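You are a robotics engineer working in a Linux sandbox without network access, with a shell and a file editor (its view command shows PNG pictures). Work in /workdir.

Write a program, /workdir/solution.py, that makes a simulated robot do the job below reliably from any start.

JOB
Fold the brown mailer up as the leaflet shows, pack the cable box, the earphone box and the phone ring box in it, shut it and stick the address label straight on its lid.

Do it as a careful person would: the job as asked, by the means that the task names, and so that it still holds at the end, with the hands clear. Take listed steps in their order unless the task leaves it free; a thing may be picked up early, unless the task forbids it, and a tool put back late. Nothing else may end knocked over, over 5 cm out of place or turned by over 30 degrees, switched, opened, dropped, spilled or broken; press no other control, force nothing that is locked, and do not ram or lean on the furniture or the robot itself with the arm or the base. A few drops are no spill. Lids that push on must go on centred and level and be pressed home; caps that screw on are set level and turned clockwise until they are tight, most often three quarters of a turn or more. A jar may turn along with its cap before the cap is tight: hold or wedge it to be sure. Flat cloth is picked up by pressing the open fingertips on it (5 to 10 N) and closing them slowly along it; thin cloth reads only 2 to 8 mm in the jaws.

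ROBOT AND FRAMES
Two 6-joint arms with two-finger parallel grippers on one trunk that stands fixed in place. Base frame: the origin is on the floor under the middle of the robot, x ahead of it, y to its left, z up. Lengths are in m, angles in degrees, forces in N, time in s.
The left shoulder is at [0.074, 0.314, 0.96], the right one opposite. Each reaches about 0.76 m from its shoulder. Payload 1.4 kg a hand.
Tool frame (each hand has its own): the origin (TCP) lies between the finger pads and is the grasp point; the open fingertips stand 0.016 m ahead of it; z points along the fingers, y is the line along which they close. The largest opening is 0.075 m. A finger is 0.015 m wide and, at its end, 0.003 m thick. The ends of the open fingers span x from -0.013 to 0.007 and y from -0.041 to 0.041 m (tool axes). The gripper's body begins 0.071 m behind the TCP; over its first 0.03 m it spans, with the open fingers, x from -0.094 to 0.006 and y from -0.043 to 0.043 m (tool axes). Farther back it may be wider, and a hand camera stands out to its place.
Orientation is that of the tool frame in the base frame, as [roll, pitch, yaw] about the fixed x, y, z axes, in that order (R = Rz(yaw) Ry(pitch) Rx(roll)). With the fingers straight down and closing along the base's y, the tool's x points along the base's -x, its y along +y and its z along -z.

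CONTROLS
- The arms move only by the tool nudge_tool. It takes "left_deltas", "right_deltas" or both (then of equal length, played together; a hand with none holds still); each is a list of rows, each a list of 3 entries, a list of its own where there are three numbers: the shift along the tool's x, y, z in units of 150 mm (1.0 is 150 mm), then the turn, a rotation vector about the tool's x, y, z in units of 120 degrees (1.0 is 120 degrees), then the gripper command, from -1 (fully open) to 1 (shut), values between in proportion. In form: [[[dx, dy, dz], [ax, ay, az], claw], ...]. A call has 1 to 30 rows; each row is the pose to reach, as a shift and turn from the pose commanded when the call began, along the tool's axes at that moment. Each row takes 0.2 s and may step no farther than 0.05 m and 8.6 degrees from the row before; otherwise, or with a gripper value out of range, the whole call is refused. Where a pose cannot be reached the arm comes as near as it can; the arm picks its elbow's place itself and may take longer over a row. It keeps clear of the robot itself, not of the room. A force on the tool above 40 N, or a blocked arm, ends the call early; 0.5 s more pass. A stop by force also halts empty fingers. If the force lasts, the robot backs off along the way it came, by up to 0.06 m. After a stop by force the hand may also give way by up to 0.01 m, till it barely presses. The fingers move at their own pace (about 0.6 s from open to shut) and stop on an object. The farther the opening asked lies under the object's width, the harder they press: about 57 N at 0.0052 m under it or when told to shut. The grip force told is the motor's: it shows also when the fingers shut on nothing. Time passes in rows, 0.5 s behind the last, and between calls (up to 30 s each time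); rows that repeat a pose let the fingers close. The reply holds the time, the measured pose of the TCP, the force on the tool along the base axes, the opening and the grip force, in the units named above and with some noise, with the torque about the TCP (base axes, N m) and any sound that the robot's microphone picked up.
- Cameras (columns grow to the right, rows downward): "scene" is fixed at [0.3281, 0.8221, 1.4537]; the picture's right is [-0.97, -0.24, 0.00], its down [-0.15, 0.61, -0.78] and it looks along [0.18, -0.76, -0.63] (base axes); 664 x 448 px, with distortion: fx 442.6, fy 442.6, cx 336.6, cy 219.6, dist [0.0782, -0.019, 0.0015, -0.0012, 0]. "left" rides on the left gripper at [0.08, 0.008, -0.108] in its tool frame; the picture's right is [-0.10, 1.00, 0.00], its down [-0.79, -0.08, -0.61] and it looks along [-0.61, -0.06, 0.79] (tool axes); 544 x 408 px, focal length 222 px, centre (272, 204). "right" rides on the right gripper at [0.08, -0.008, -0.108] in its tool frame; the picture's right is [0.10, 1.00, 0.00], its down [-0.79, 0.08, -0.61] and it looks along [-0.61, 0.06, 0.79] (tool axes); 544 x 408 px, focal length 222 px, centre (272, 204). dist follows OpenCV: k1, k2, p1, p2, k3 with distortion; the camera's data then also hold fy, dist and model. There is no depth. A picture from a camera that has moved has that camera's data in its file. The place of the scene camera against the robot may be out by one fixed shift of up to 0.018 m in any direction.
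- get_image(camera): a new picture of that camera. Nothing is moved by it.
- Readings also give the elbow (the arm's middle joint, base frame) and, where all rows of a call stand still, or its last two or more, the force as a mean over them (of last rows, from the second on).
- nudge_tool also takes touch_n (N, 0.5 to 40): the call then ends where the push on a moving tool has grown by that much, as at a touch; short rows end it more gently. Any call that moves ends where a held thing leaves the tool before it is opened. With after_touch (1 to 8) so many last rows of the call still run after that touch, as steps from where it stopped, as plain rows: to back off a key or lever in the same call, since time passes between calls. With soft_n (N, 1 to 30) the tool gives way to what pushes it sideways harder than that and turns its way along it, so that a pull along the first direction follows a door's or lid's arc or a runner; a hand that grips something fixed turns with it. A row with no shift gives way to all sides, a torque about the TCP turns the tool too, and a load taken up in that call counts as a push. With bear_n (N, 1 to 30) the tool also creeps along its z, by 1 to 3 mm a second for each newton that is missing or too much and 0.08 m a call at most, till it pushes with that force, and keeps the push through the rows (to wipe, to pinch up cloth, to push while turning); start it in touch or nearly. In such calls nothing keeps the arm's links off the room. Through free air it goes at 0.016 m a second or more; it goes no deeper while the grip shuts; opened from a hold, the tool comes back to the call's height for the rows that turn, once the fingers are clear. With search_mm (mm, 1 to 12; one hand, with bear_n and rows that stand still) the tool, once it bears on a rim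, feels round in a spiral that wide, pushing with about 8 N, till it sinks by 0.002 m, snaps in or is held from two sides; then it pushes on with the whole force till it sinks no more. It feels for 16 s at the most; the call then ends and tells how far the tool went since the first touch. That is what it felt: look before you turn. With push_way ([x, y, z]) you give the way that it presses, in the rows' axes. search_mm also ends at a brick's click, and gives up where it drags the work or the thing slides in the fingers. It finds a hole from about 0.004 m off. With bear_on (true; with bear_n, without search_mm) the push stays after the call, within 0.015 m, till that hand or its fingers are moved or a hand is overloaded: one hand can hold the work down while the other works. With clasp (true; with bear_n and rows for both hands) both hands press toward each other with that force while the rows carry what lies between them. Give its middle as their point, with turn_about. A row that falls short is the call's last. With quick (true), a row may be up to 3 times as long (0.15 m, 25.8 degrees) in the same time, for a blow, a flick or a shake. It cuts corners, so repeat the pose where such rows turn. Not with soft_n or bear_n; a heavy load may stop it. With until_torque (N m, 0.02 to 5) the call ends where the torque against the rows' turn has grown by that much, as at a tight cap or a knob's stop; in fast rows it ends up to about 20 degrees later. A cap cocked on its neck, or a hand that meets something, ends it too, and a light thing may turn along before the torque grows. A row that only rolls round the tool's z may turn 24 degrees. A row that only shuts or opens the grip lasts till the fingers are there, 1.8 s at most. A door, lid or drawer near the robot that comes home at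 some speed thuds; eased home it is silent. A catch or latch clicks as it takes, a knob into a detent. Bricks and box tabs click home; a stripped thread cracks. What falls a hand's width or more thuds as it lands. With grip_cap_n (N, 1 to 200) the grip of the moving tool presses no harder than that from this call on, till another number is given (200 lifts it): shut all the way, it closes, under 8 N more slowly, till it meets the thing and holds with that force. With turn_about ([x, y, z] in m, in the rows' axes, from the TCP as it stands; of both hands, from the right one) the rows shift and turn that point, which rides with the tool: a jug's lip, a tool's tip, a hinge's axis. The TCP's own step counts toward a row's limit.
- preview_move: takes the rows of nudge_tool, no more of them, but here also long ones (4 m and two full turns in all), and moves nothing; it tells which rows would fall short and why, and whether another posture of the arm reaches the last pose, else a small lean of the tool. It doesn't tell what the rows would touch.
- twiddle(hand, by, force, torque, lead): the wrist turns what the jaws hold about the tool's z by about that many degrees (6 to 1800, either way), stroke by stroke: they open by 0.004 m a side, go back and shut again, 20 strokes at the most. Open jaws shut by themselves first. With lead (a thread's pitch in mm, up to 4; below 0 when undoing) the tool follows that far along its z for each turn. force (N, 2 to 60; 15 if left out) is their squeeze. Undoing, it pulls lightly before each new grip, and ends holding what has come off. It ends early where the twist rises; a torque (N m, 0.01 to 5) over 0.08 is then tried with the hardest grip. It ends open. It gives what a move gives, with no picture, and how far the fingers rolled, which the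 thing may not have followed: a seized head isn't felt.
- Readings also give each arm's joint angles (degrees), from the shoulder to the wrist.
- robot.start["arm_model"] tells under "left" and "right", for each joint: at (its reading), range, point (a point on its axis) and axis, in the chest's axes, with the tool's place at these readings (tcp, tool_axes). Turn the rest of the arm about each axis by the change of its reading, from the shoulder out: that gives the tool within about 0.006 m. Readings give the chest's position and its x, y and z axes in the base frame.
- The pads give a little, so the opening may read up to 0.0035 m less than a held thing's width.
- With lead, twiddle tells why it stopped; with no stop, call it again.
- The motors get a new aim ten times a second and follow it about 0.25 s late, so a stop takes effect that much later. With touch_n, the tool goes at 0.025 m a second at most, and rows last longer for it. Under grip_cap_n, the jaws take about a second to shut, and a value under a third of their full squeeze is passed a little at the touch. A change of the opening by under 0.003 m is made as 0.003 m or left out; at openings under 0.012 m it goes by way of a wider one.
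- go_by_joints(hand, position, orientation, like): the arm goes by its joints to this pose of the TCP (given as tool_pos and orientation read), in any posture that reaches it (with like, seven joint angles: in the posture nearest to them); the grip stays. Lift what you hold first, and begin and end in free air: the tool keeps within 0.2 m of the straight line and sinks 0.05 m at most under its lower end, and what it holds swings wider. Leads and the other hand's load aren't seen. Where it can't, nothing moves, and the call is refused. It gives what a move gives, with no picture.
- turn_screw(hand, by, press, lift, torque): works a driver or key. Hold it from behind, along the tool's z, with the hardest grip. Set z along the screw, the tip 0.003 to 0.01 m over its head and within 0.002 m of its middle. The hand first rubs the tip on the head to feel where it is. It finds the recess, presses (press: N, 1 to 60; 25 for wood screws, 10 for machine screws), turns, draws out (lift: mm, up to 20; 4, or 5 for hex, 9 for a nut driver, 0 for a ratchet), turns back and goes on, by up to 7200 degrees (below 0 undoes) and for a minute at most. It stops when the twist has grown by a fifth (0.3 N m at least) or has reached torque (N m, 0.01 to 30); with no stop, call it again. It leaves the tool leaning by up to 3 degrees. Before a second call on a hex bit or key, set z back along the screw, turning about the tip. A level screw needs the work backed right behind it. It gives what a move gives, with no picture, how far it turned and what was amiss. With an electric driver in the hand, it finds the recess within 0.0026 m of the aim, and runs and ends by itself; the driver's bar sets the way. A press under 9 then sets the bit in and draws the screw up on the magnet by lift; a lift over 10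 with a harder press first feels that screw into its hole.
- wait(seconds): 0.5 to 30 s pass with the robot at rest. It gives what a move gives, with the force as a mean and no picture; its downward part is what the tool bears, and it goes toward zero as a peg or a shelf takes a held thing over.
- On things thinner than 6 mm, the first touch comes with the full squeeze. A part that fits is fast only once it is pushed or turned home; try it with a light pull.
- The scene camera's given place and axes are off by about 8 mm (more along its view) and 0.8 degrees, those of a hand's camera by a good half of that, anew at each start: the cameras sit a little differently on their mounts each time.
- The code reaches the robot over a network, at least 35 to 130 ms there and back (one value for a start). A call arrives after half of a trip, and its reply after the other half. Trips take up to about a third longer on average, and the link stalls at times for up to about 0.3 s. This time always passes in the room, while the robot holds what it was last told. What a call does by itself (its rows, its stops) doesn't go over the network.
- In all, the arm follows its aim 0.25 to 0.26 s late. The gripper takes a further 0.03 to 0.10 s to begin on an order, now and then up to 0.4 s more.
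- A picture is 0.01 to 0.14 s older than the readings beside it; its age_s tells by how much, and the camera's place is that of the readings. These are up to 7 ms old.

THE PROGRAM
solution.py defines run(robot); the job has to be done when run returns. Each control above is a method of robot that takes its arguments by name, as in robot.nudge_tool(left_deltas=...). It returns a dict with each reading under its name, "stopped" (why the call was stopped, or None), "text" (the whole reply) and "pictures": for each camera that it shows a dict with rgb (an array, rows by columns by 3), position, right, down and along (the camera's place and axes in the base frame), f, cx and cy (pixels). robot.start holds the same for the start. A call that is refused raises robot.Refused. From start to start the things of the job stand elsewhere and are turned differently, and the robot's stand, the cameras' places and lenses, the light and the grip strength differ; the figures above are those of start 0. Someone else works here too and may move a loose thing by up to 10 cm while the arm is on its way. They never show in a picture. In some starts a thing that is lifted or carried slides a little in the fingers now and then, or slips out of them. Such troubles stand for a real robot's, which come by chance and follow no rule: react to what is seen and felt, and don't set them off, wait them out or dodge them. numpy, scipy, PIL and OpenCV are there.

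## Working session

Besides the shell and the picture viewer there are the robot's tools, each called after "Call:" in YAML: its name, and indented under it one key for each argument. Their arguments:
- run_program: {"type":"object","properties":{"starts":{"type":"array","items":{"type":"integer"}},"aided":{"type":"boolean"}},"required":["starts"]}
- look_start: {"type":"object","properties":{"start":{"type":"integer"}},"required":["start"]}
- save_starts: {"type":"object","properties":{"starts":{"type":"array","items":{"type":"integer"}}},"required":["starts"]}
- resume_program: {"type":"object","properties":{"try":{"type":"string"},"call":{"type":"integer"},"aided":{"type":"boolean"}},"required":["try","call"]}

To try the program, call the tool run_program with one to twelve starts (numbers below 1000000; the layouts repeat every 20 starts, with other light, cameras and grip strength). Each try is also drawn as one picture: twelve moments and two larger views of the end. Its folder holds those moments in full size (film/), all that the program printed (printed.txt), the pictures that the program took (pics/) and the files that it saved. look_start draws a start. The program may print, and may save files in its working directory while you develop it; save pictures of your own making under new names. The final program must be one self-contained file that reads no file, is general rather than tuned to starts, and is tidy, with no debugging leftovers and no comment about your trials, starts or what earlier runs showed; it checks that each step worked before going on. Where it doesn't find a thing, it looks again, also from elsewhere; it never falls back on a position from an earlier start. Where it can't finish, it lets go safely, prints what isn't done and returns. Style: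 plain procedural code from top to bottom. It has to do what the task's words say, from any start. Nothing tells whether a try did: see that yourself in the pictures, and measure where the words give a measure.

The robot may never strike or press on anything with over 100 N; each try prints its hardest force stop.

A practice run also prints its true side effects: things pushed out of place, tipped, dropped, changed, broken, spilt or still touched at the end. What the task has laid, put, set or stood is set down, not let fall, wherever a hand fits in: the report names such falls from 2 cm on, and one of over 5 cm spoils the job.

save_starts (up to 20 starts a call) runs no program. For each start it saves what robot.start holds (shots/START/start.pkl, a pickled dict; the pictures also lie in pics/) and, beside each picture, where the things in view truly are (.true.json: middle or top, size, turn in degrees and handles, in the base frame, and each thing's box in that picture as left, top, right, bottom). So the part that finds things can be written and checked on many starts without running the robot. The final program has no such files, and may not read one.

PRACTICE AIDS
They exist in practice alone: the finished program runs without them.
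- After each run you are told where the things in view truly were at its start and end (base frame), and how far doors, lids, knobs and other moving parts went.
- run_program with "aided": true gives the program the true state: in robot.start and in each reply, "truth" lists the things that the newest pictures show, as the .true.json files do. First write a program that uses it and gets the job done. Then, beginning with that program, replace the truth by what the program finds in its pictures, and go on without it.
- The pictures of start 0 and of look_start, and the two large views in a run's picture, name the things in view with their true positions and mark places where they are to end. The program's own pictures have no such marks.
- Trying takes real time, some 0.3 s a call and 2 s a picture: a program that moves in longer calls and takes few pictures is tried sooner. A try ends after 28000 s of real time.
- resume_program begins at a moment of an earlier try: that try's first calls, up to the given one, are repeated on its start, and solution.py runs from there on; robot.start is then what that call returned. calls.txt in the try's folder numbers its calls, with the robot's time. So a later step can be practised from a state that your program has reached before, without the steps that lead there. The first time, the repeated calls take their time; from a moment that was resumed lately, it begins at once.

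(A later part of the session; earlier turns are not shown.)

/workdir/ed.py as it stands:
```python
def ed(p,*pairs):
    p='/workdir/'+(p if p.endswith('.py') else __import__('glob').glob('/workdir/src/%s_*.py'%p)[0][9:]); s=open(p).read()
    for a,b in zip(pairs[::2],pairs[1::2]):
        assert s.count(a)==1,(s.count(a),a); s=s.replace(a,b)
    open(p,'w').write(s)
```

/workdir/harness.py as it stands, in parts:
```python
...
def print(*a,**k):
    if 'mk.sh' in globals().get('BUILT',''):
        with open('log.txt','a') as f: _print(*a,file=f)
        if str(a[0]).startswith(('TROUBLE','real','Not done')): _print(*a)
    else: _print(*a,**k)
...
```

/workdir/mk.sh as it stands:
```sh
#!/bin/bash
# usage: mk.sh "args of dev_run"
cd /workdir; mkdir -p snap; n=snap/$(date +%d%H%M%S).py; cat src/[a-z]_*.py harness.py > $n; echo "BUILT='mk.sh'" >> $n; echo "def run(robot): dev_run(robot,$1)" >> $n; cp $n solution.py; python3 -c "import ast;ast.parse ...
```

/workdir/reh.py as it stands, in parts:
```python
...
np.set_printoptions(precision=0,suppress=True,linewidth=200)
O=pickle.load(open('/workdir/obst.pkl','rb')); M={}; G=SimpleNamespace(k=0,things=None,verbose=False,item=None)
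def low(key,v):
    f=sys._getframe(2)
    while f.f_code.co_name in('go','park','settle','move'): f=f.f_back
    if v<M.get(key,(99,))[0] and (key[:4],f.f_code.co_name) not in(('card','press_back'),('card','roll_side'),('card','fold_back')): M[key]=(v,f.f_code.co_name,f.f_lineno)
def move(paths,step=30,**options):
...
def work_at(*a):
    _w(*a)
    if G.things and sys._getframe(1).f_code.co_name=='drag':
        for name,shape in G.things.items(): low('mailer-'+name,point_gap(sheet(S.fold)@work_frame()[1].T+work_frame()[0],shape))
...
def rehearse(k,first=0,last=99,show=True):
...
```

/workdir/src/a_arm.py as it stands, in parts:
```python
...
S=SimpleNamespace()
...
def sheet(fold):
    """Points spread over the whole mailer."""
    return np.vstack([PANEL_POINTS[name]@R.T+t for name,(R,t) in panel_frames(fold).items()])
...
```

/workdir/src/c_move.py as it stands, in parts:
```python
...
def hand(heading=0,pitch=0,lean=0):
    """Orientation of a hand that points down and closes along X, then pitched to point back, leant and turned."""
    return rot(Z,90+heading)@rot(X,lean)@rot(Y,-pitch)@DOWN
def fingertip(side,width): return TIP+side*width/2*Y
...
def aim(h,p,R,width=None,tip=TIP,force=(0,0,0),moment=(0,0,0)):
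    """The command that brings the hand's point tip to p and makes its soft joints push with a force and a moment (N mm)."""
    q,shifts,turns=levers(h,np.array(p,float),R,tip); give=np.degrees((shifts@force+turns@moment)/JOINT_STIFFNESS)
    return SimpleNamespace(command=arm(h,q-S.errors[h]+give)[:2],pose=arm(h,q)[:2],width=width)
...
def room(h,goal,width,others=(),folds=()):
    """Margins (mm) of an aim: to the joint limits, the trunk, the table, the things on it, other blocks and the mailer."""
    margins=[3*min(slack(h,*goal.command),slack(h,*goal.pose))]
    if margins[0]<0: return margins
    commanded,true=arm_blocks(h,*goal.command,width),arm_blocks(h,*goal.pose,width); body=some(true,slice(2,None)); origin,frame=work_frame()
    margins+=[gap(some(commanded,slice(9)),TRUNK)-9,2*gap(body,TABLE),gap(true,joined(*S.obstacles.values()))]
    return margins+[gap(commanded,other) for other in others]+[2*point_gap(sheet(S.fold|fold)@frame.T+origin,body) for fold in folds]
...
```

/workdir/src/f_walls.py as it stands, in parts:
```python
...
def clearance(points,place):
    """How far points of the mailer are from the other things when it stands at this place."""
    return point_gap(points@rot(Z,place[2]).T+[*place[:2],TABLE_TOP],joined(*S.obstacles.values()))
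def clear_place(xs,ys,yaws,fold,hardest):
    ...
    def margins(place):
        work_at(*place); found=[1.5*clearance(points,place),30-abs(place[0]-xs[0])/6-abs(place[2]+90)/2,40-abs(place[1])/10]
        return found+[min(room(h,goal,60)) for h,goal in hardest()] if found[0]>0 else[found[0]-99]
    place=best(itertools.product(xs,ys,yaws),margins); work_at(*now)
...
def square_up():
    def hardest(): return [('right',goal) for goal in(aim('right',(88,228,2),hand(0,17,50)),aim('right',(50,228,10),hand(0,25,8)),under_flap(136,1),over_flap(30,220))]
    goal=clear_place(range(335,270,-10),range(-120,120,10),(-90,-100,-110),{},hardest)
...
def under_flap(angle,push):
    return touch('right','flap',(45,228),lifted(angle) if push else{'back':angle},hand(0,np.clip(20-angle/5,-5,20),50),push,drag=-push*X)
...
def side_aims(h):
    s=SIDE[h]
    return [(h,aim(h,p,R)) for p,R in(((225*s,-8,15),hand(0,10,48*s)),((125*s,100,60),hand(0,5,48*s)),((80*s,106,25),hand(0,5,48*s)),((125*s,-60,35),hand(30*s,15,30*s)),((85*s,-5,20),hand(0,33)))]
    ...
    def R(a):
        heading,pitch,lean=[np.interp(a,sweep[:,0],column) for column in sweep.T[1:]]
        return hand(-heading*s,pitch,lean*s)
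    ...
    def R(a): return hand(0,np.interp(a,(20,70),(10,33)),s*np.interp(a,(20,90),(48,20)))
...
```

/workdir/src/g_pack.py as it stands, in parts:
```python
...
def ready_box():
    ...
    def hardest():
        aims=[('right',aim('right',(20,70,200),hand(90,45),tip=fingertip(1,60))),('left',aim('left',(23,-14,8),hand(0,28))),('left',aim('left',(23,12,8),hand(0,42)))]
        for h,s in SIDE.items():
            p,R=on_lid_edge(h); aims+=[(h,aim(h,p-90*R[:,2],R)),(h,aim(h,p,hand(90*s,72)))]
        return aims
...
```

```bash
cd /workdir; cat > /tmp/e1.py <<'EOF'
from ed import ed
ed('f',",((85*s,-5,20),hand(0,33)))]",")]+[(h,aim(h,(85*s,-5,20),hand(0,33),force=-20*Z))]")
EOF
python3 /tmp/e1.py; cat > t.py <<'EOF'
import sys; sys.argv=['x']
exec(open('reh.py').read().split("if __name__")[0])
for k in(14,6):
  rehearse(k,99,5,False); S.fold|={'back':78}
  for x,y,yaw in itertools.product((392,385,375),(-80,-50,-20),(-90,-100)):
    work_at(x,y,yaw); print(k,x,y,yaw,round(clearance(sheet(S.fold|{'front':100}),S.place)),*[np.round(room(h,g,60)).astype(int)[[0,1,3]] for h,g in[('right',under_flap(130,1)),*side_aims('left')]])
  break
EOF
python3 t.py
```

```text
14 392 -80 -90 14 [113  76 100] [125  93   1] [ 91 217  11] [ 79 220  -9] [176  73  94] [178   9 151]
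14 392 -80 -100 9 [117  60  98] [119 151  11] [ 29 253 -17] [ 24 249 -30] [163 112  65] [180  21 133]
14 392 -50 -90 44 [114  76 119] [121  93  -8] [ 94 217   9] [ 85 220 -11] [167  73  76] [169   8 141]
14 392 -50 -100 39 [122  60 117] [118 151  -5] [ 32 253 -19] [ 30 249 -32] [166 112  65] [168  19 131]
14 392 -20 -90 39 [116  76 133] [119  93 -23] [ 94 217   7] [ 88 220 -13] [161  73  59] [151   5 113]
14 392 -20 -100 44 [129  60 130] [118 151 -18] [ 33 253 -21] [ 35 249 -34] [163 112  63] [151  17 104]
14 385 -80 -90 14 [113  76 100] [125  86   0] [ 99 210  17] [ 86 213  -3] [170  66  97] [183   3 157]
14 385 -80 -100 9 [118  53  98] [119 144   9] [ 36 246 -11] [ 31 242 -24] [168 105  67] [183  15 139]
14 385 -50 -90 44 [114  76 119] [121  86  -9] [101 210  15] [ 92 213  -5] [162  66  78] [165   1 139]
14 385 -50 -100 39 [123  53 117] [118 144  -5] [ 39 246 -13] [ 38 242 -26] [166 105  65] [164  13 135]
14 385 -20 -90 38 [117  76 133] [119  86 -23] [101 210  13] [ 96 213  -7] [156  66  57] [147  -1 111]
14 385 -20 -100 43 [129  53 130] [118 144 -20] [ 40 246 -15] [ 42 242 -28] [165 105  62] [147  11 105]
14 375 -80 -90 14 [113  68 100] [125  76  -2] [109 200  25] [ 96 203   5] [163  56 101] [181  -6 165]
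14 375 -80 -100 9 [118  43  98] [119 134   8] [ 46 236  -2] [ 41 232 -15] [168  95  70] [177   6 148]
14 375 -50 -90 44 [114  72 119] [121  76 -11] [112 200  24] [103 203   4] [154  56  79] [160  -8 137]
14 375 -50 -100 39 [123  43 117] [118 134  -5] [ 50 236  -4] [ 48 232 -17] [166  95  67] [158   4 137]
14 375 -20 -90 35 [117  75 133] [119  76 -23] [112 200  22] [107 203   2] [148  56  55] [142 -10 108]
14 375 -20 -100 40 [124  52 130] [118 134 -21] [ 51 236  -6] [ 52 232 -19] [165  95  59] [141   2 107]
```

```bash
cd /workdir; cat > /tmp/e1.py <<'EOF'
from ed import ed
ed('f',"min(room(h,goal,60)) for h,goal in hardest()","min(room(h,goal,goal.width or 0)) for h,goal in hardest()","aim('right',(50,228,10),hand(0,25,8))","aim('right',(50,228,10),hand(0,25,8),60)","hand(0,33),force=-20*Z))]","hand(0,33),10,force=-20*Z))]")
ed('g',"hand(90,45),tip=fingertip(1,60)))","hand(90,45),60,fingertip(1,60)))","hand(0,28)))","hand(0,28),56))","hand(0,42)))]","hand(0,42),68))]","aim(h,p-90*R[:,2],R))","aim(h,p-90*R[:,2],R,50))","aim(h,p,hand(90*s,72)))","aim(h,p,hand(90*s,72),60))")
ed('reh.py',"    if v<M.get(key,(99,))[0] and (key[:4],f.f_code.co_name) not in(","    if v<M.get(key,(99,))[0] and (key[:4],f.f_code.co_name,f.f_lineno) not in SKIP and (key[:4],f.f_code.co_name) not in(*[('card',n) for n in('take_wall','rock','hold_lid','push_flap','stick_label')],","O=pickle","SKIP=[]; O=pickle")
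EOF
python3 /tmp/e1.py; (python3 reh.py 2-22 0 1 2 3 4 5 6 7 8 9 &  python3 reh.py 2-22 10 11 12 13 14 15 16 17 18 19; wait) 2>&1 | cut -c1-200 | grep -v "t=... $"
```

```text
0 t=654 fold_flap [385  50 -90]: slack r 3@fold_flap:26
11 t=649 fold_flap [385  60 -90]: slack r 2@fold_flap:26
   shut_lid [405  60 -95]: feeder r 5@release_lid:33
1 t=653 fold_flap [400  30 -90]: slack r 0@fold_flap:26
12 t=648 square_up [315 -10 -90]: mailer-leaflet -8@drag:42
   fold_flap [400  30 -90]: slack r 0@fold_flap:26
2 t=649 square_up [325   0 -90]: mailer-tray -2@drag:42
   fold_earsri [385 120 -90]: mailer-tray 3@carry:143
   crease_sideri [385 120 -90]: mailer-tray 3@crease_side:166
   roll_sideri [385 120 -90]: mailer-tray 3@roll_side:188
   fold_flap [400  30 -90]: slack r 0@fold_flap:26
13 t=650 stick_label [405  30 -98]: trunk r 3@take_label:84
14 t=643 fold_earsle [ 385  -80 -100]: leaflet l -4@fold_ear:151
   fold_earsri [385 130 -90]: leaflet r 6@fold_ear:151
   stick_label [405  30 -98]: trunk r -0@stick_label:93
4 t=645 stick_label [405  30 -98]: trunk r 3@take_label:84
15 t=645 roll_sidele [ 385 -120 -100]: tray l 4@lift_side:171
   fold_earsri [385  40 -90]: mailer-tray 2@carry:143
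   crease_sideri [385  40 -90]: mailer-tray 2@crease_side:166
   roll_sideri [385  40 -90]: trunk r 10@roll_side:186, mailer-tray 2@roll_side:188
   packea [385  30 -90]: trunk l 4@pick:23
   stick_label [405  30 -98]: trunk r 3@take_label:84
6 t=648 square_up [ 275   30 -100]: mailer-tray 3@drag:42, mailer-leaflet -5@drag:42
   push_flap [ 275   30 -100]: feeder r 7@push_flap:88
   fold_earsri [385 170 -90]: leaflet r 1@fold_ear:151
   fold_flap [385  60 -90]: slack r 2@fold_flap:26
   stick_label [405  60 -95]: trunk r -6@take_label:86
7 t=646 fold_flap [385  40 -90]: slack r 4@fold_flap:26
17 t=650 square_up [335  10 -90]: mailer-leaflet 1@drag:42
8 t=648 fold_flap [385  60 -90]: slack r 2@fold_flap:26
   shut_lid [405  60 -95]: feeder r 5@release_lid:33
18 t=647 fold_earsri [385 110 -90]: mailer-tray 4@carry:143
   crease_sideri [385 110 -90]: mailer-tray 4@crease_side:166
   roll_sideri [385 110 -90]: mailer-tray 4@roll_side:188
   stick_label [405  30 -98]: trunk r -0@stick_label:93
9 t=647 square_up [275 -20 -90]: mailer-tray 4@drag:50
```

```bash
cd /workdir; ./mk.sh 99,True
```

```text
(no output)
```

Call:
run_program:
  starts: [3,10,14]
  aided: true

```text
start 3: the program ran to its end; ended at 667 s after 653 calls; force stops 0; side effects: none; picture: runs/091_start3/film.png
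truly, at the start (base frame, m): brown mailer middle [0.43, -0.072, 0.751], turned -104.0 degrees; cable box middle [0.527, 0.238, 0.762], turned -113.0 degrees; brown mailer inside top [0.434, -0.073, 0.753], turned -104.0 degrees; earphone box middle [0.457, 0.272, 0.762], turned -121.0 degrees; phone ring box middle [0.387, 0.306, 0.762], turned -110.0 degrees; address label middle [0.512, -0.431, 0.825], turned -89.0 degrees; picking tray middle [0.457, 0.272, 0.757], turned -116.0 degrees; brown mailer left front ear middle [0.378, 0.051, 0.751], turned to -0.0 degrees (shut 90.0, open 0.0); brown mailer left inner wall middle [0.472, 0.105, 0.751], turned to -0.0 degrees (shut 90.0, open 0.0); brown mailer left wall top middle [0.465, 0.074, 0.751], turned to -0.0 degrees (shut 90.0, open 0.0); brown mailer left outer wall middle [0.458, 0.043, 0.751], turned to -0.0 degrees (shut 90.0, open 0.0); brown mailer right inner wall middle [0.387, -0.248, 0.751], turned to -0.0 degrees (shut 90.0, open 0.0); brown mailer front wall middle [0.352, -0.053, 0.751], turned to 0.0 degrees (shut 90.0, open 0.0); brown mailer left back ear middle [0.532, 0.014, 0.751], turned to 0.0 degrees (shut 90.0, open 0.0); brown mailer right wall top middle [0.395, -0.217, 0.751], turned to -0.0 degrees (shut 90.0, open 0.0); label feeder middle [0.556, -0.43, 0.787], turned -89.0 degrees
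truly, at the end (base frame, m): brown mailer middle [0.413, 0.044, 0.751], turned -110.0 degrees; cable box middle [0.43, 0.079, 0.761], turned 161.0 degrees; brown mailer inside top [0.417, 0.043, 0.753], turned -110.0 degrees; earphone box middle [0.432, 0.012, 0.761], turned -110.0 degrees; phone ring box middle [0.393, 0.026, 0.761], turned -110.0 degrees; address label middle [0.512, -0.431, 0.825], turned -89.0 degrees; picking tray middle [0.464, 0.289, 0.757], turned -116.0 degrees; brown mailer right lid wing middle [0.43, -0.066, 0.86], turned to -1.3 degrees (shut 90.0, open 0.0); brown mailer left wall top middle [0.442, 0.124, 0.81], turned to 81.2 degrees (shut 90.0, open 0.0); brown mailer left lid wing middle [0.495, 0.119, 0.86], turned to 0.0 degrees (shut 90.0, open 0.0); brown mailer left outer wall middle [0.443, 0.127, 0.781], turned to 89.6 degrees (shut 90.0, open 0.0); brown mailer left inner wall middle [0.44, 0.121, 0.782], turned to 98.0 degrees (shut 90.0, open 0.0); brown mailer right wall top middle [0.385, -0.036, 0.81], turned to 86.8 degrees (shut 90.0, open 0.0); brown mailer front wall middle [0.365, 0.061, 0.78], turned to 90.6 degrees (shut 90.0, open 0.0); brown mailer tuck flap middle [0.462, 0.026, 0.935], turned to 0.7 degrees (shut 90.0, open 0.0); label feeder middle [0.556, -0.43, 0.787], turned -89.0 degrees
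truly, parts that move: brown mailer left front ear turns from 90 (shut) to 0 (open) degrees: -0 at the start, -0 to 171.8 on the way, 89.4 at the end; brown mailer left inner wall turns from 90 (shut) to 0 (open) degrees: -0 at the start, -0 to 112.3 on the way, 98 at the end; brown mailer left wall top turns from 90 (shut) to 0 (open) degrees: -0 at the start, -0.2 to 83.2 on the way, 81.2 at the end; brown mailer left outer wall turns from 90 (shut) to 0 (open) degrees: -0 at the start, -3.2 to 90.7 on the way, 89.6 at the end; brown mailer right inner wall turns from 90 (shut) to 0 (open) degrees: -0 at the start, -0 to 112.4 on the way, 92.5 at the end; brown mailer front wall turns from 90 (shut) to 0 (open) degrees: 0 at the start, 0 to 96.5 on the way, 90.6 at the end; brown mailer left back ear turns from 90 (shut) to 0 (open) degrees: 0 at the start, -43.8 to 172 on the way, 89.5 at the end; brown mailer right wall top turns from 90 (shut) to 0 (open) degrees: -0 at the start, -0 to 98.7 on the way, 86.8 at the end
TROUBLE 18 fold_flap did not work ['attempt']
real 1446 s, began 10:22:44

start 10: the program ran to its end; ended at 501 s after 422 calls; force stops 0; side effects: ob box front is still touched; ob box left side is still touched; ob box left roll is still touched; ob box left inner is still touched; picture: runs/091_start10/film.png
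truly, at the start (base frame, m): brown mailer middle [0.42, -0.037, 0.751], turned -96.0 degrees; cable box middle [0.519, 0.364, 0.762], turned 41.0 degrees; brown mailer inside top [0.424, -0.037, 0.753], turned -96.0 degrees; earphone box middle [0.568, 0.303, 0.762], turned 33.0 degrees; phone ring box middle [0.616, 0.242, 0.762], turned 44.0 degrees; address label middle [0.511, -0.415, 0.825], turned -90.0 degrees; brown mailer right front ear middle [0.33, -0.135, 0.751], turned to -0.0 degrees (shut 90.0, open 0.0); brown mailer front wall middle [0.34, -0.028, 0.751], turned to 0.0 degrees (shut 90.0, open 0.0); brown mailer right outer wall middle [0.407, -0.153, 0.751], turned to -0.0 degrees (shut 90.0, open 0.0); brown mailer right wall top middle [0.404, -0.185, 0.751], turned to -0.0 degrees (shut 90.0, open 0.0); brown mailer right inner wall middle [0.4, -0.217, 0.751], turned to -0.0 degrees (shut 90.0, open 0.0); brown mailer left front ear middle [0.353, 0.079, 0.751], turned to -0.0 degrees (shut 90.0, open 0.0); brown mailer right back ear middle [0.487, -0.152, 0.751], turned to 0.0 degrees (shut 90.0, open 0.0); brown mailer back wall middle [0.5, -0.045, 0.751], turned to -0.0 degrees (shut 90.0, open 0.0); brown mailer left outer wall middle [0.433, 0.08, 0.751], turned to -0.0 degrees (shut 90.0, open 0.0); brown mailer left wall top middle [0.436, 0.112, 0.751], turned to -0.0 degrees (shut 90.0, open 0.0)
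truly, at the end (base frame, m): brown mailer middle [0.462, -0.066, 0.76], turned -95.0 degrees; cable box middle [0.519, 0.364, 0.762], turned 41.0 degrees; brown mailer inside top [0.466, -0.067, 0.762], turned -95.0 degrees; earphone box middle [0.568, 0.303, 0.762], turned 33.0 degrees; phone ring box middle [0.616, 0.242, 0.762], turned 44.0 degrees; address label middle [0.511, -0.415, 0.825], turned -90.0 degrees; brown mailer left inner wall middle [0.469, 0.007, 0.827], turned to 110.5 degrees (shut 90.0, open 0.0); brown mailer left front ear middle [0.439, 0.013, 0.794], turned to 103.2 degrees (shut 90.0, open 0.0); brown mailer left wall top middle [0.471, 0.034, 0.827], turned to -1.5 degrees (shut 90.0, open 0.0); brown mailer left outer wall middle [0.471, 0.027, 0.796], turned to 73.1 degrees (shut 90.0, open 0.0); brown mailer front wall middle [0.41, -0.064, 0.789], turned to 89.3 degrees (shut 90.0, open 0.0); brown mailer right front ear middle [0.4, -0.171, 0.779], turned to -0.0 degrees (shut 90.0, open 0.0); brown mailer left back ear middle [0.499, 0.008, 0.794], turned to 103.1 degrees (shut 90.0, open 0.0); brown mailer left lid wing middle [0.523, 0.018, 0.876], turned to 0.1 degrees (shut 90.0, open 0.0); brown mailer right outer wall middle [0.451, -0.183, 0.752], turned to 2.9 degrees (shut 90.0, open 0.0); brown mailer back wall middle [0.514, -0.073, 0.789], turned to 89.0 degrees (shut 90.0, open 0.0)
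truly, parts that move: brown mailer right front ear turns from 90 (shut) to 0 (open) degrees: -0 at the start, -0 to -0 on the way, -0 at the end; brown mailer front wall turns from 90 (shut) to 0 (open) degrees: 0 at the start, -0.6 to 96.4 on the way, 89.3 at the end; brown mailer right outer wall turns from 90 (shut) to 0 (open) degrees: -0 at the start, -0.2 to 3 on the way, 2.9 at the end; brown mailer right wall top turns from 90 (shut) to 0 (open) degrees: -0 at the start, -0 to 0.1 on the way, 0 at the end; brown mailer right inner wall turns from 90 (shut) to 0 (open) degrees: -0 at the start, -0 to 0.1 on the way, 0 at the end; brown mailer left front ear turns from 90 (shut) to 0 (open) degrees: -0 at the start, -0 to 172 on the way, 103.2 at the end; brown mailer right back ear turns from 90 (shut) to 0 (open) degrees: 0 at the start, -77 to 0.5 on the way, -41.4 at the end; brown mailer back wall turns from 90 (shut) to 0 (open) degrees: -0 at the start, -0 to 162 on the way, 89 at the end
TROUBLE 10 roll_side did not work ['attempt']
real 1033 s, began 10:22:43

start 14: the program ran to its end; ended at 446 s after 414 calls; force stops 0; side effects: ob box front is still touched; picture: runs/091_start14/film.png
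truly, at the start (base frame, m): brown mailer middle [0.242, -0.047, 0.751], turned -73.0 degrees; cable box middle [0.473, 0.324, 0.762], turned -73.0 degrees; brown mailer inside top [0.246, -0.046, 0.753], turned -73.0 degrees; earphone box middle [0.397, 0.305, 0.762], turned -81.0 degrees; phone ring box middle [0.321, 0.286, 0.762], turned -70.0 degrees; address label middle [0.361, -0.365, 0.825], turned -90.0 degrees; brown mailer back wall middle [0.319, -0.024, 0.751], turned to -0.0 degrees (shut 90.0, open 0.0); brown mailer front wall middle [0.165, -0.07, 0.751], turned to 0.0 degrees (shut 90.0, open 0.0); brown mailer right back ear middle [0.349, -0.127, 0.751], turned to 0.0 degrees (shut 90.0, open 0.0); brown mailer right outer wall middle [0.276, -0.159, 0.751], turned to -0.0 degrees (shut 90.0, open 0.0); brown mailer left back ear middle [0.287, 0.079, 0.751], turned to 0.0 degrees (shut 90.0, open 0.0); brown mailer left outer wall middle [0.208, 0.066, 0.751], turned to -0.0 degrees (shut 90.0, open 0.0); brown mailer lid middle [0.395, -0.001, 0.751], turned to -0.0 degrees (shut 90.0, open 0.0); brown mailer right wall top middle [0.285, -0.19, 0.751], turned to -0.0 degrees (shut 90.0, open 0.0); brown mailer right front ear middle [0.197, -0.173, 0.751], turned to -0.0 degrees (shut 90.0, open 0.0); brown mailer left front ear middle [0.136, 0.033, 0.751], turned to -0.0 degrees (shut 90.0, open 0.0)
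truly, at the end (base frame, m): brown mailer middle [0.41, -0.079, 0.754], turned -99.0 degrees; cable box middle [0.473, 0.324, 0.762], turned -73.0 degrees; brown mailer inside top [0.414, -0.08, 0.756], turned -99.0 degrees; earphone box middle [0.397, 0.305, 0.762], turned -81.0 degrees; phone ring box middle [0.321, 0.286, 0.762], turned -70.0 degrees; address label middle [0.361, -0.365, 0.825], turned -90.0 degrees; brown mailer left inner wall middle [0.426, 0.02, 0.825], turned to 75.1 degrees (shut 90.0, open 0.0); brown mailer front wall middle [0.359, -0.071, 0.783], turned to 89.5 degrees (shut 90.0, open 0.0); brown mailer right front ear middle [0.342, -0.177, 0.778], turned to 0.1 degrees (shut 90.0, open 0.0); brown mailer left front ear middle [0.395, 0.009, 0.785], turned to 90.1 degrees (shut 90.0, open 0.0); brown mailer left wall top middle [0.43, 0.043, 0.807], turned to 19.0 degrees (shut 90.0, open 0.0); brown mailer left outer wall middle [0.427, 0.025, 0.781], turned to 52.0 degrees (shut 90.0, open 0.0); brown mailer left lid wing middle [0.474, 0.007, 0.865], turned to -0.3 degrees (shut 90.0, open 0.0); brown mailer left back ear middle [0.452, -0.001, 0.784], turned to 90.1 degrees (shut 90.0, open 0.0); brown mailer right outer wall middle [0.391, -0.195, 0.752], turned to 1.8 degrees (shut 90.0, open 0.0); brown mailer lid middle [0.458, -0.09, 0.862], turned to 0.3 degrees (shut 90.0, open 0.0)
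truly, parts that move: brown mailer back wall turns from 90 (shut) to 0 (open) degrees: -0 at the start, -0 to 161.9 on the way, 91.2 at the end; brown mailer front wall turns from 90 (shut) to 0 (open) degrees: 0 at the start, 0 to 97.6 on the way, 89.5 at the end; brown mailer right back ear turns from 90 (shut) to 0 (open) degrees: 0 at the start, -76.7 to 0.9 on the way, -41 at the end; brown mailer right outer wall turns from 90 (shut) to 0 (open) degrees: -0 at the start, -0 to 3 on the way, 1.8 at the end; brown mailer left back ear turns from 90 (shut) to 0 (open) degrees: 0 at the start, -76.7 to 172 on the way, 90.1 at the end; brown mailer left outer wall turns from 90 (shut) to 0 (open) degrees: -0 at the start, -2.5 to 91.2 on the way, 52 at the end; brown mailer lid turns from 90 (shut) to 0 (open) degrees: -0 at the start, -1.9 to 11.6 on the way, 0.3 at the end; brown mailer right wall top turns from 90 (shut) to 0 (open) degrees: -0 at the start, -0 to 1.2 on the way, 1.1 at the end
TROUBLE 10 roll_side did not work ['attempt']
real 947 s, began 10:22:44
```

```bash
cd /workdir; for k in 10 14; do echo "#### $k"; sed -n '/== 8 /,$p' runs/091_start$k/log.txt | cut -c1-200 | head -n 22; grep "_side\|steady" runs/091_start$k/trace.txt | sed -n '7,19p'; done; echo "#### 3"; sed -n '/== 11 /,$p' runs/091_start3/log.txt | cut -c1-250
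```

```text
#### 10
== 8 fold_ears left call 227 t 285
  27 take_wall 182/2 [395 -94 -99] e [ 1 -1  0] ro=0(+1) 
  28 fold_ear 172/6 [401 -90 -99] e [ 3 -2  0] front=80(+0) back=95(-1) 
   peek 29 fold_ear [403 -91 -99] z753 tilt 2 back=73 lbe=172
  30 fold_ear 139/5 [402 -91 -99] e [ 5 -1 -1] back=80(-0) lbe=103(+0) 
   peek 32 fold_ear [403 -92 -99] z751 tilt 0 lfe=124
  33 fold_ear 188/3 [403 -92 -99] e [ 3 -1  0] lfe=73(+1) 
fold_ears, try 1: the left front ear does not stay in.
   snag ['fold_ears:731', 'fold_ear:726', 'require:369']
   peek 34 snag [403 -92 -99] z751 tilt 0
   sync [1. 2. 0.] [-1.  0.  3.]
  35  247/1 [406 -93 -98] e [ 2 -1  0] front=56(+2) 
  37 fold_ear 203/4 [408 -90 -98] e [ 4 -1  0] front=81(+0) 
   peek 38 fold_ear [408 -90 -98] z751 tilt 0 lfe=172
  39 fold_ear 184/5 [408 -90 -98] e [ 3 -1  0] lfe=103(+3) 
== 9 crease_side left call 316 t 390
   peek 40 crease_side [401 -65 -98] z807 tilt 39
  41 crease_side 180/2 [411 -87 -98] e [ 3 -1  0] front=89(+1) lo=19(-1) 
== 10 roll_side left call 332 t 414
   stop stopped in row 4 (left hand): the held thing left the tool; the comman
  42 roll_side 87/7 [410 -88 -97] e [ 3 -2  0] lbe=88(+1) lfe=90(+4) lo=52(-0) lt=48(+8) li=66(-22) 
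roll_side, try 1: the left side wall did not lock.
328 crease_side:739 l [-223  -11  116] F[0 1 0] w0.0 r [ 40 -49  39] F[0 0 1] w2.5
334 steady:714 l [-222  -11  116] F[-1 -1  0] w0.0 r [ 42 -52  39] F[0 0 0] w2.5
336 lift_side:744 l [-183   -9   11] F[ 0  2 -1] w0.0 r [ 42 -52  39] F[0 1 0] w2.5
338 lift_side:746 l [-128   -7   91] F[-2 -1 -1] w65.8 r [ 42 -52  38] F[ 1 -1  0] w2.5
340 roll_side:753 l [-83  -7  52] F[0 0 3] w66.1 r [ 42 -52  38] F[0 0 0] w2.5
342 roll_side:756 l [-75  -7  16] F[-2 -1  3] w28.0 r [ 43 -51  38] F[0 1 1] w2.5
344 roll_side:757 l [-81  -6  17] F[2 2 0] w14.3 r [ 44 -51  38] F[1 0 0] w2.5
346 roll_side:757 l [-82  -6  17] F[ 0 -2  0] w14.3 r [ 44 -51  38] F[1 0 1] w2.5
348 roll_side:757 l [-86  -6  18] F[ 1  0 -1] w8.4 r [ 44 -52  38] F[-2  0  1] w2.5
350 roll_side:758 l [-85  -7  18] F[-1 -1 -1] w8.4 r [ 44 -52  38] F[0 1 1] w2.5
352 roll_side:759 l [-85  -7  18] F[-1  0  0] w8.4 r [ 44 -52  38] F[1 1 1] w2.5
354 roll_side:759 l [-87 -13  13] F[ 1  1 18] w8.4 r [ 44 -52  37] F[-1  0  0] w2.5
356 roll_side:760 l [-83  -9  18] F[ 1  1 -1] w39.5 r [ 44 -52  37] F[0 1 0] w2.5
#### 14
== 8 fold_ears left call 245 t 259
  30 fold_ear 173/6 [ 398  -83 -102] e [-4 10  2] front=79(+4) 
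   peek 31 fold_ear [ 401  -85 -103] z753 tilt 2 back=72 lbe=172
  32 fold_ear 129/10 [ 401  -85 -103] e [-4 11  2] back=80(-1) lbe=103(+0) 
   peek 34 fold_ear [ 401  -85 -103] z751 tilt 0 lfe=172
  35 fold_ear 173/7 [ 400  -85 -103] e [-3 11  2] lfe=103(+3) 
== 9 crease_side left call 293 t 317
   peek 36 crease_side [ 395  -59 -103] z807 tilt 39
  37 crease_side 173/14 [ 402  -84 -102] e [-4 11  2] front=88(+2) lo=20(-1) 
== 10 roll_side left call 309 t 340
  38 roll_side 94/5 [ 400  -83 -101] e [-4 10  1] lbe=88(+0) lfe=89(+0) lo=51(-1) lt=48(-0) li=65(-29) 
roll_side, try 1: the left side wall did not lock.
   snag ['roll_side:762', 'require:369']
   peek 39 snag [ 400  -83 -101] z752 tilt 0 li=65
   sync [3. 1. 2.] [ 1. -1. -0.]
  40  145/40 [407 -86 -99] e [-4 10  1] front=57(+19) 
  41 take_wall 204/15 [407 -86 -99] e [-4 12  1] front=56(+3) 
  42 roll_side 49/11 [409 -70 -98] e [-3  5 -1] tilt=6(-6) front=89(+2) back=92(-4) lbe=103(-13) lo=69(+20) lt=-0(+78) li=109(-28) 
roll_side, try 2: the left side wall did not lock.
   snag ['roll_side:762', 'require:369']
   peek 43 snag [409 -70 -98] z763 tilt 6 lbe=103 lo=69 lt=-0 li=109
   sync [-1.  2.  1.] [ 1. -0.  0.]
311 steady:714 l [-227   -7  117] F[0 0 0] w0.0 r [ 46 -53  45] F[-1  0  1] w2.4
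313 lift_side:744 l [-182   -9   10] F[ 0  1 -1] w0.0 r [ 46 -53  44] F[0 1 0] w2.4
315 lift_side:746 l [-127   -9   88] F[-1  1  1] w65.8 r [ 47 -53  44] F[0 0 1] w2.4
317 roll_side:753 l [-82 -10  51] F[1 0 2] w65.8 r [ 47 -53  44] F[-1  0  0] w2.4
319 roll_side:756 l [-73 -10  14] F[ 0 -1  1] w29.3 r [ 48 -53  44] F[ 0 -1  0] w2.4
321 roll_side:757 l [-87  -9  16] F[1 1 0] w8.7 r [ 47 -53  44] F[-1 -1  1] w2.4
323 roll_side:758 l [-86 -10  17] F[ 0 -1  0] w8.7 r [ 46 -53  45] F[ 0 -1  1] w2.4
325 roll_side:759 l [-86 -10  17] F[ 1 -1  0] w8.7 r [ 46 -53  45] F[1 0 0] w2.4
327 roll_side:759 l [-85 -18   8] F[ 1  1 15] w8.7 r [ 47 -54  44] F[-2 -1 -2] w2.4
329 roll_side:760 l [-84 -14  11] F[0 1 1] w39.8 r [ 47 -54  44] F[-1 -1  0] w2.4
331 roll_side:760 l [-81 -18  86] F[0 2 0] w39.8 r [ 47 -54  44] F[ 0 -1  0] w2.4
357 steady:714 l [-382 -184  234] F[ 0 -1  0] w53.9 r [ 43 -49  37] F[ 0 -1  2] w2.5
359 roll_side:754 l [-85  -6  55] F[ 0 -2  0] w65.8 r [ 43 -48  38] F[0 0 2] w2.5
#### 3
== 11 fold_ears right call 334 t 390
  40 carry 99/4 [377 123 -90] e [ 6 -5 -1] 
   peek 42 fold_ear [388 126 -89] z753 tilt 1 rbe=172
  43 fold_ear 124/4 [385 126 -89] e [ 6 -6 -1] rbe=103(+2) 
   peek 45 fold_ear [383 129 -89] z752 tilt 0 rfe=103
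  46 fold_ear 150/3 [383 129 -89] e [ 5 -6 -1] rfe=60(+2) 
fold_ears, try 1: the right front ear does not stay in.
   snag ['fold_ears:731', 'fold_ear:726', 'require:369']
   peek 47 snag [383 129 -89] z752 tilt 0
   sync [-1.  0.  1.] [-1. -1.  0.]
  50 carry 120/2 [378 127 -89] e [ 5 -6 -1] 
   peek 52 fold_ear [377 127 -89] z752 tilt 0 rfe=172
  53 fold_ear 142/0 [377 127 -89] e [ 6 -6 -1] rfe=103(+2) 
== 12 crease_side right call 443 t 504
   peek 54 crease_side [367 102 -89] z807 tilt 39 ro=39
  55 crease_side 148/1 [378 124 -90] e [ 7 -5  0] ro=19(-0) 
== 13 roll_side right call 459 t 528
   stop stopped in row 4 (right hand): the held thing left the tool; the comma
   heard click
  56 roll_side 90/0 [378 124 -90] e [ 5 -7 -1] rbe=90(+0) rfe=90(+0) ro=90(+1) rt=82(+4) ri=97(+0) 
== 14 ready_box call 502 t 568
  58 carry 92/0 [381  39 -89] e [ 4 -7  0] 
== 15 pack cable box call 519 t 580
  60 cable box 30/8 [544 248  69   4] e [10 -7  2] tilt 0 
  61 cable box 30/0 [541 251  67   5] e [ 7 -4  0] tilt 0 
  62 pack 142/2 [ 412   44 -110] e [ 5 -6  0] 
  63 held cable box 9/6 [-0.5  0.6 -1.5]
  65 cable box 14/14 [439  72 -20   3] e [10 -7 -1] tilt 0 BAD
== 16 pack earphone box call 559 t 609
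  66 earphone box 33/2 [472 282  56   4] e [ 8 -6 -3] tilt 0 
  67 earphone box 38/4 [473 284  58   5] e [ 9 -4 -1] tilt 0 
  69 held earphone box 15/0 [0.  0.7 0.3]
  71 earphone box 17/7 [ 435    5 -111    3] e [ 6 -8 -2] tilt 0 BAD
== 17 pack phone ring box call 597 t 634
  72 phone ring box 50/0 [402 317  70   4] e [ 8 -5 -1] tilt 0 
  73 phone ring box 39/0 [404 318 249   4] e [10 -4 -2] tilt 0 
  75 held phone ring box 12/0 [ 0.8 -0.7 -2.3]
  77 phone ring box 10/10 [ 399   19 -112    3] e [ 6 -7 -2] tilt 0 BAD
== 18 fold_flap call 635 t 660
fold_flap, try 1: the left hand cannot reach its place.
   snag ['fold_flap:851', 'hold_lid:833', 'aim:384', 'levers:379']
   peek 78 snag [ 413   44 -110] z751 tilt 0
   sync [-1.  1.  0.] [-4.  0. -2.]
fold_flap, try 2: the left hand cannot reach its place.
   snag ['fold_flap:851', 'hold_lid:833', 'aim:384', 'levers:379']
   peek 80 snag [ 413   44 -110] z751 tilt 0
   sync [-2.  1. -1.] [-2. -1. -1.]
fold_flap, try 3: the left hand cannot reach its place.
   snag ['fold_flap:851', 'hold_lid:833', 'aim:384', 'levers:379']
   peek 82 snag [ 413   44 -110] z751 tilt 0
TROUBLE 18 fold_flap did not work ['attempt']
real 1446 s, began 10:22:44
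```

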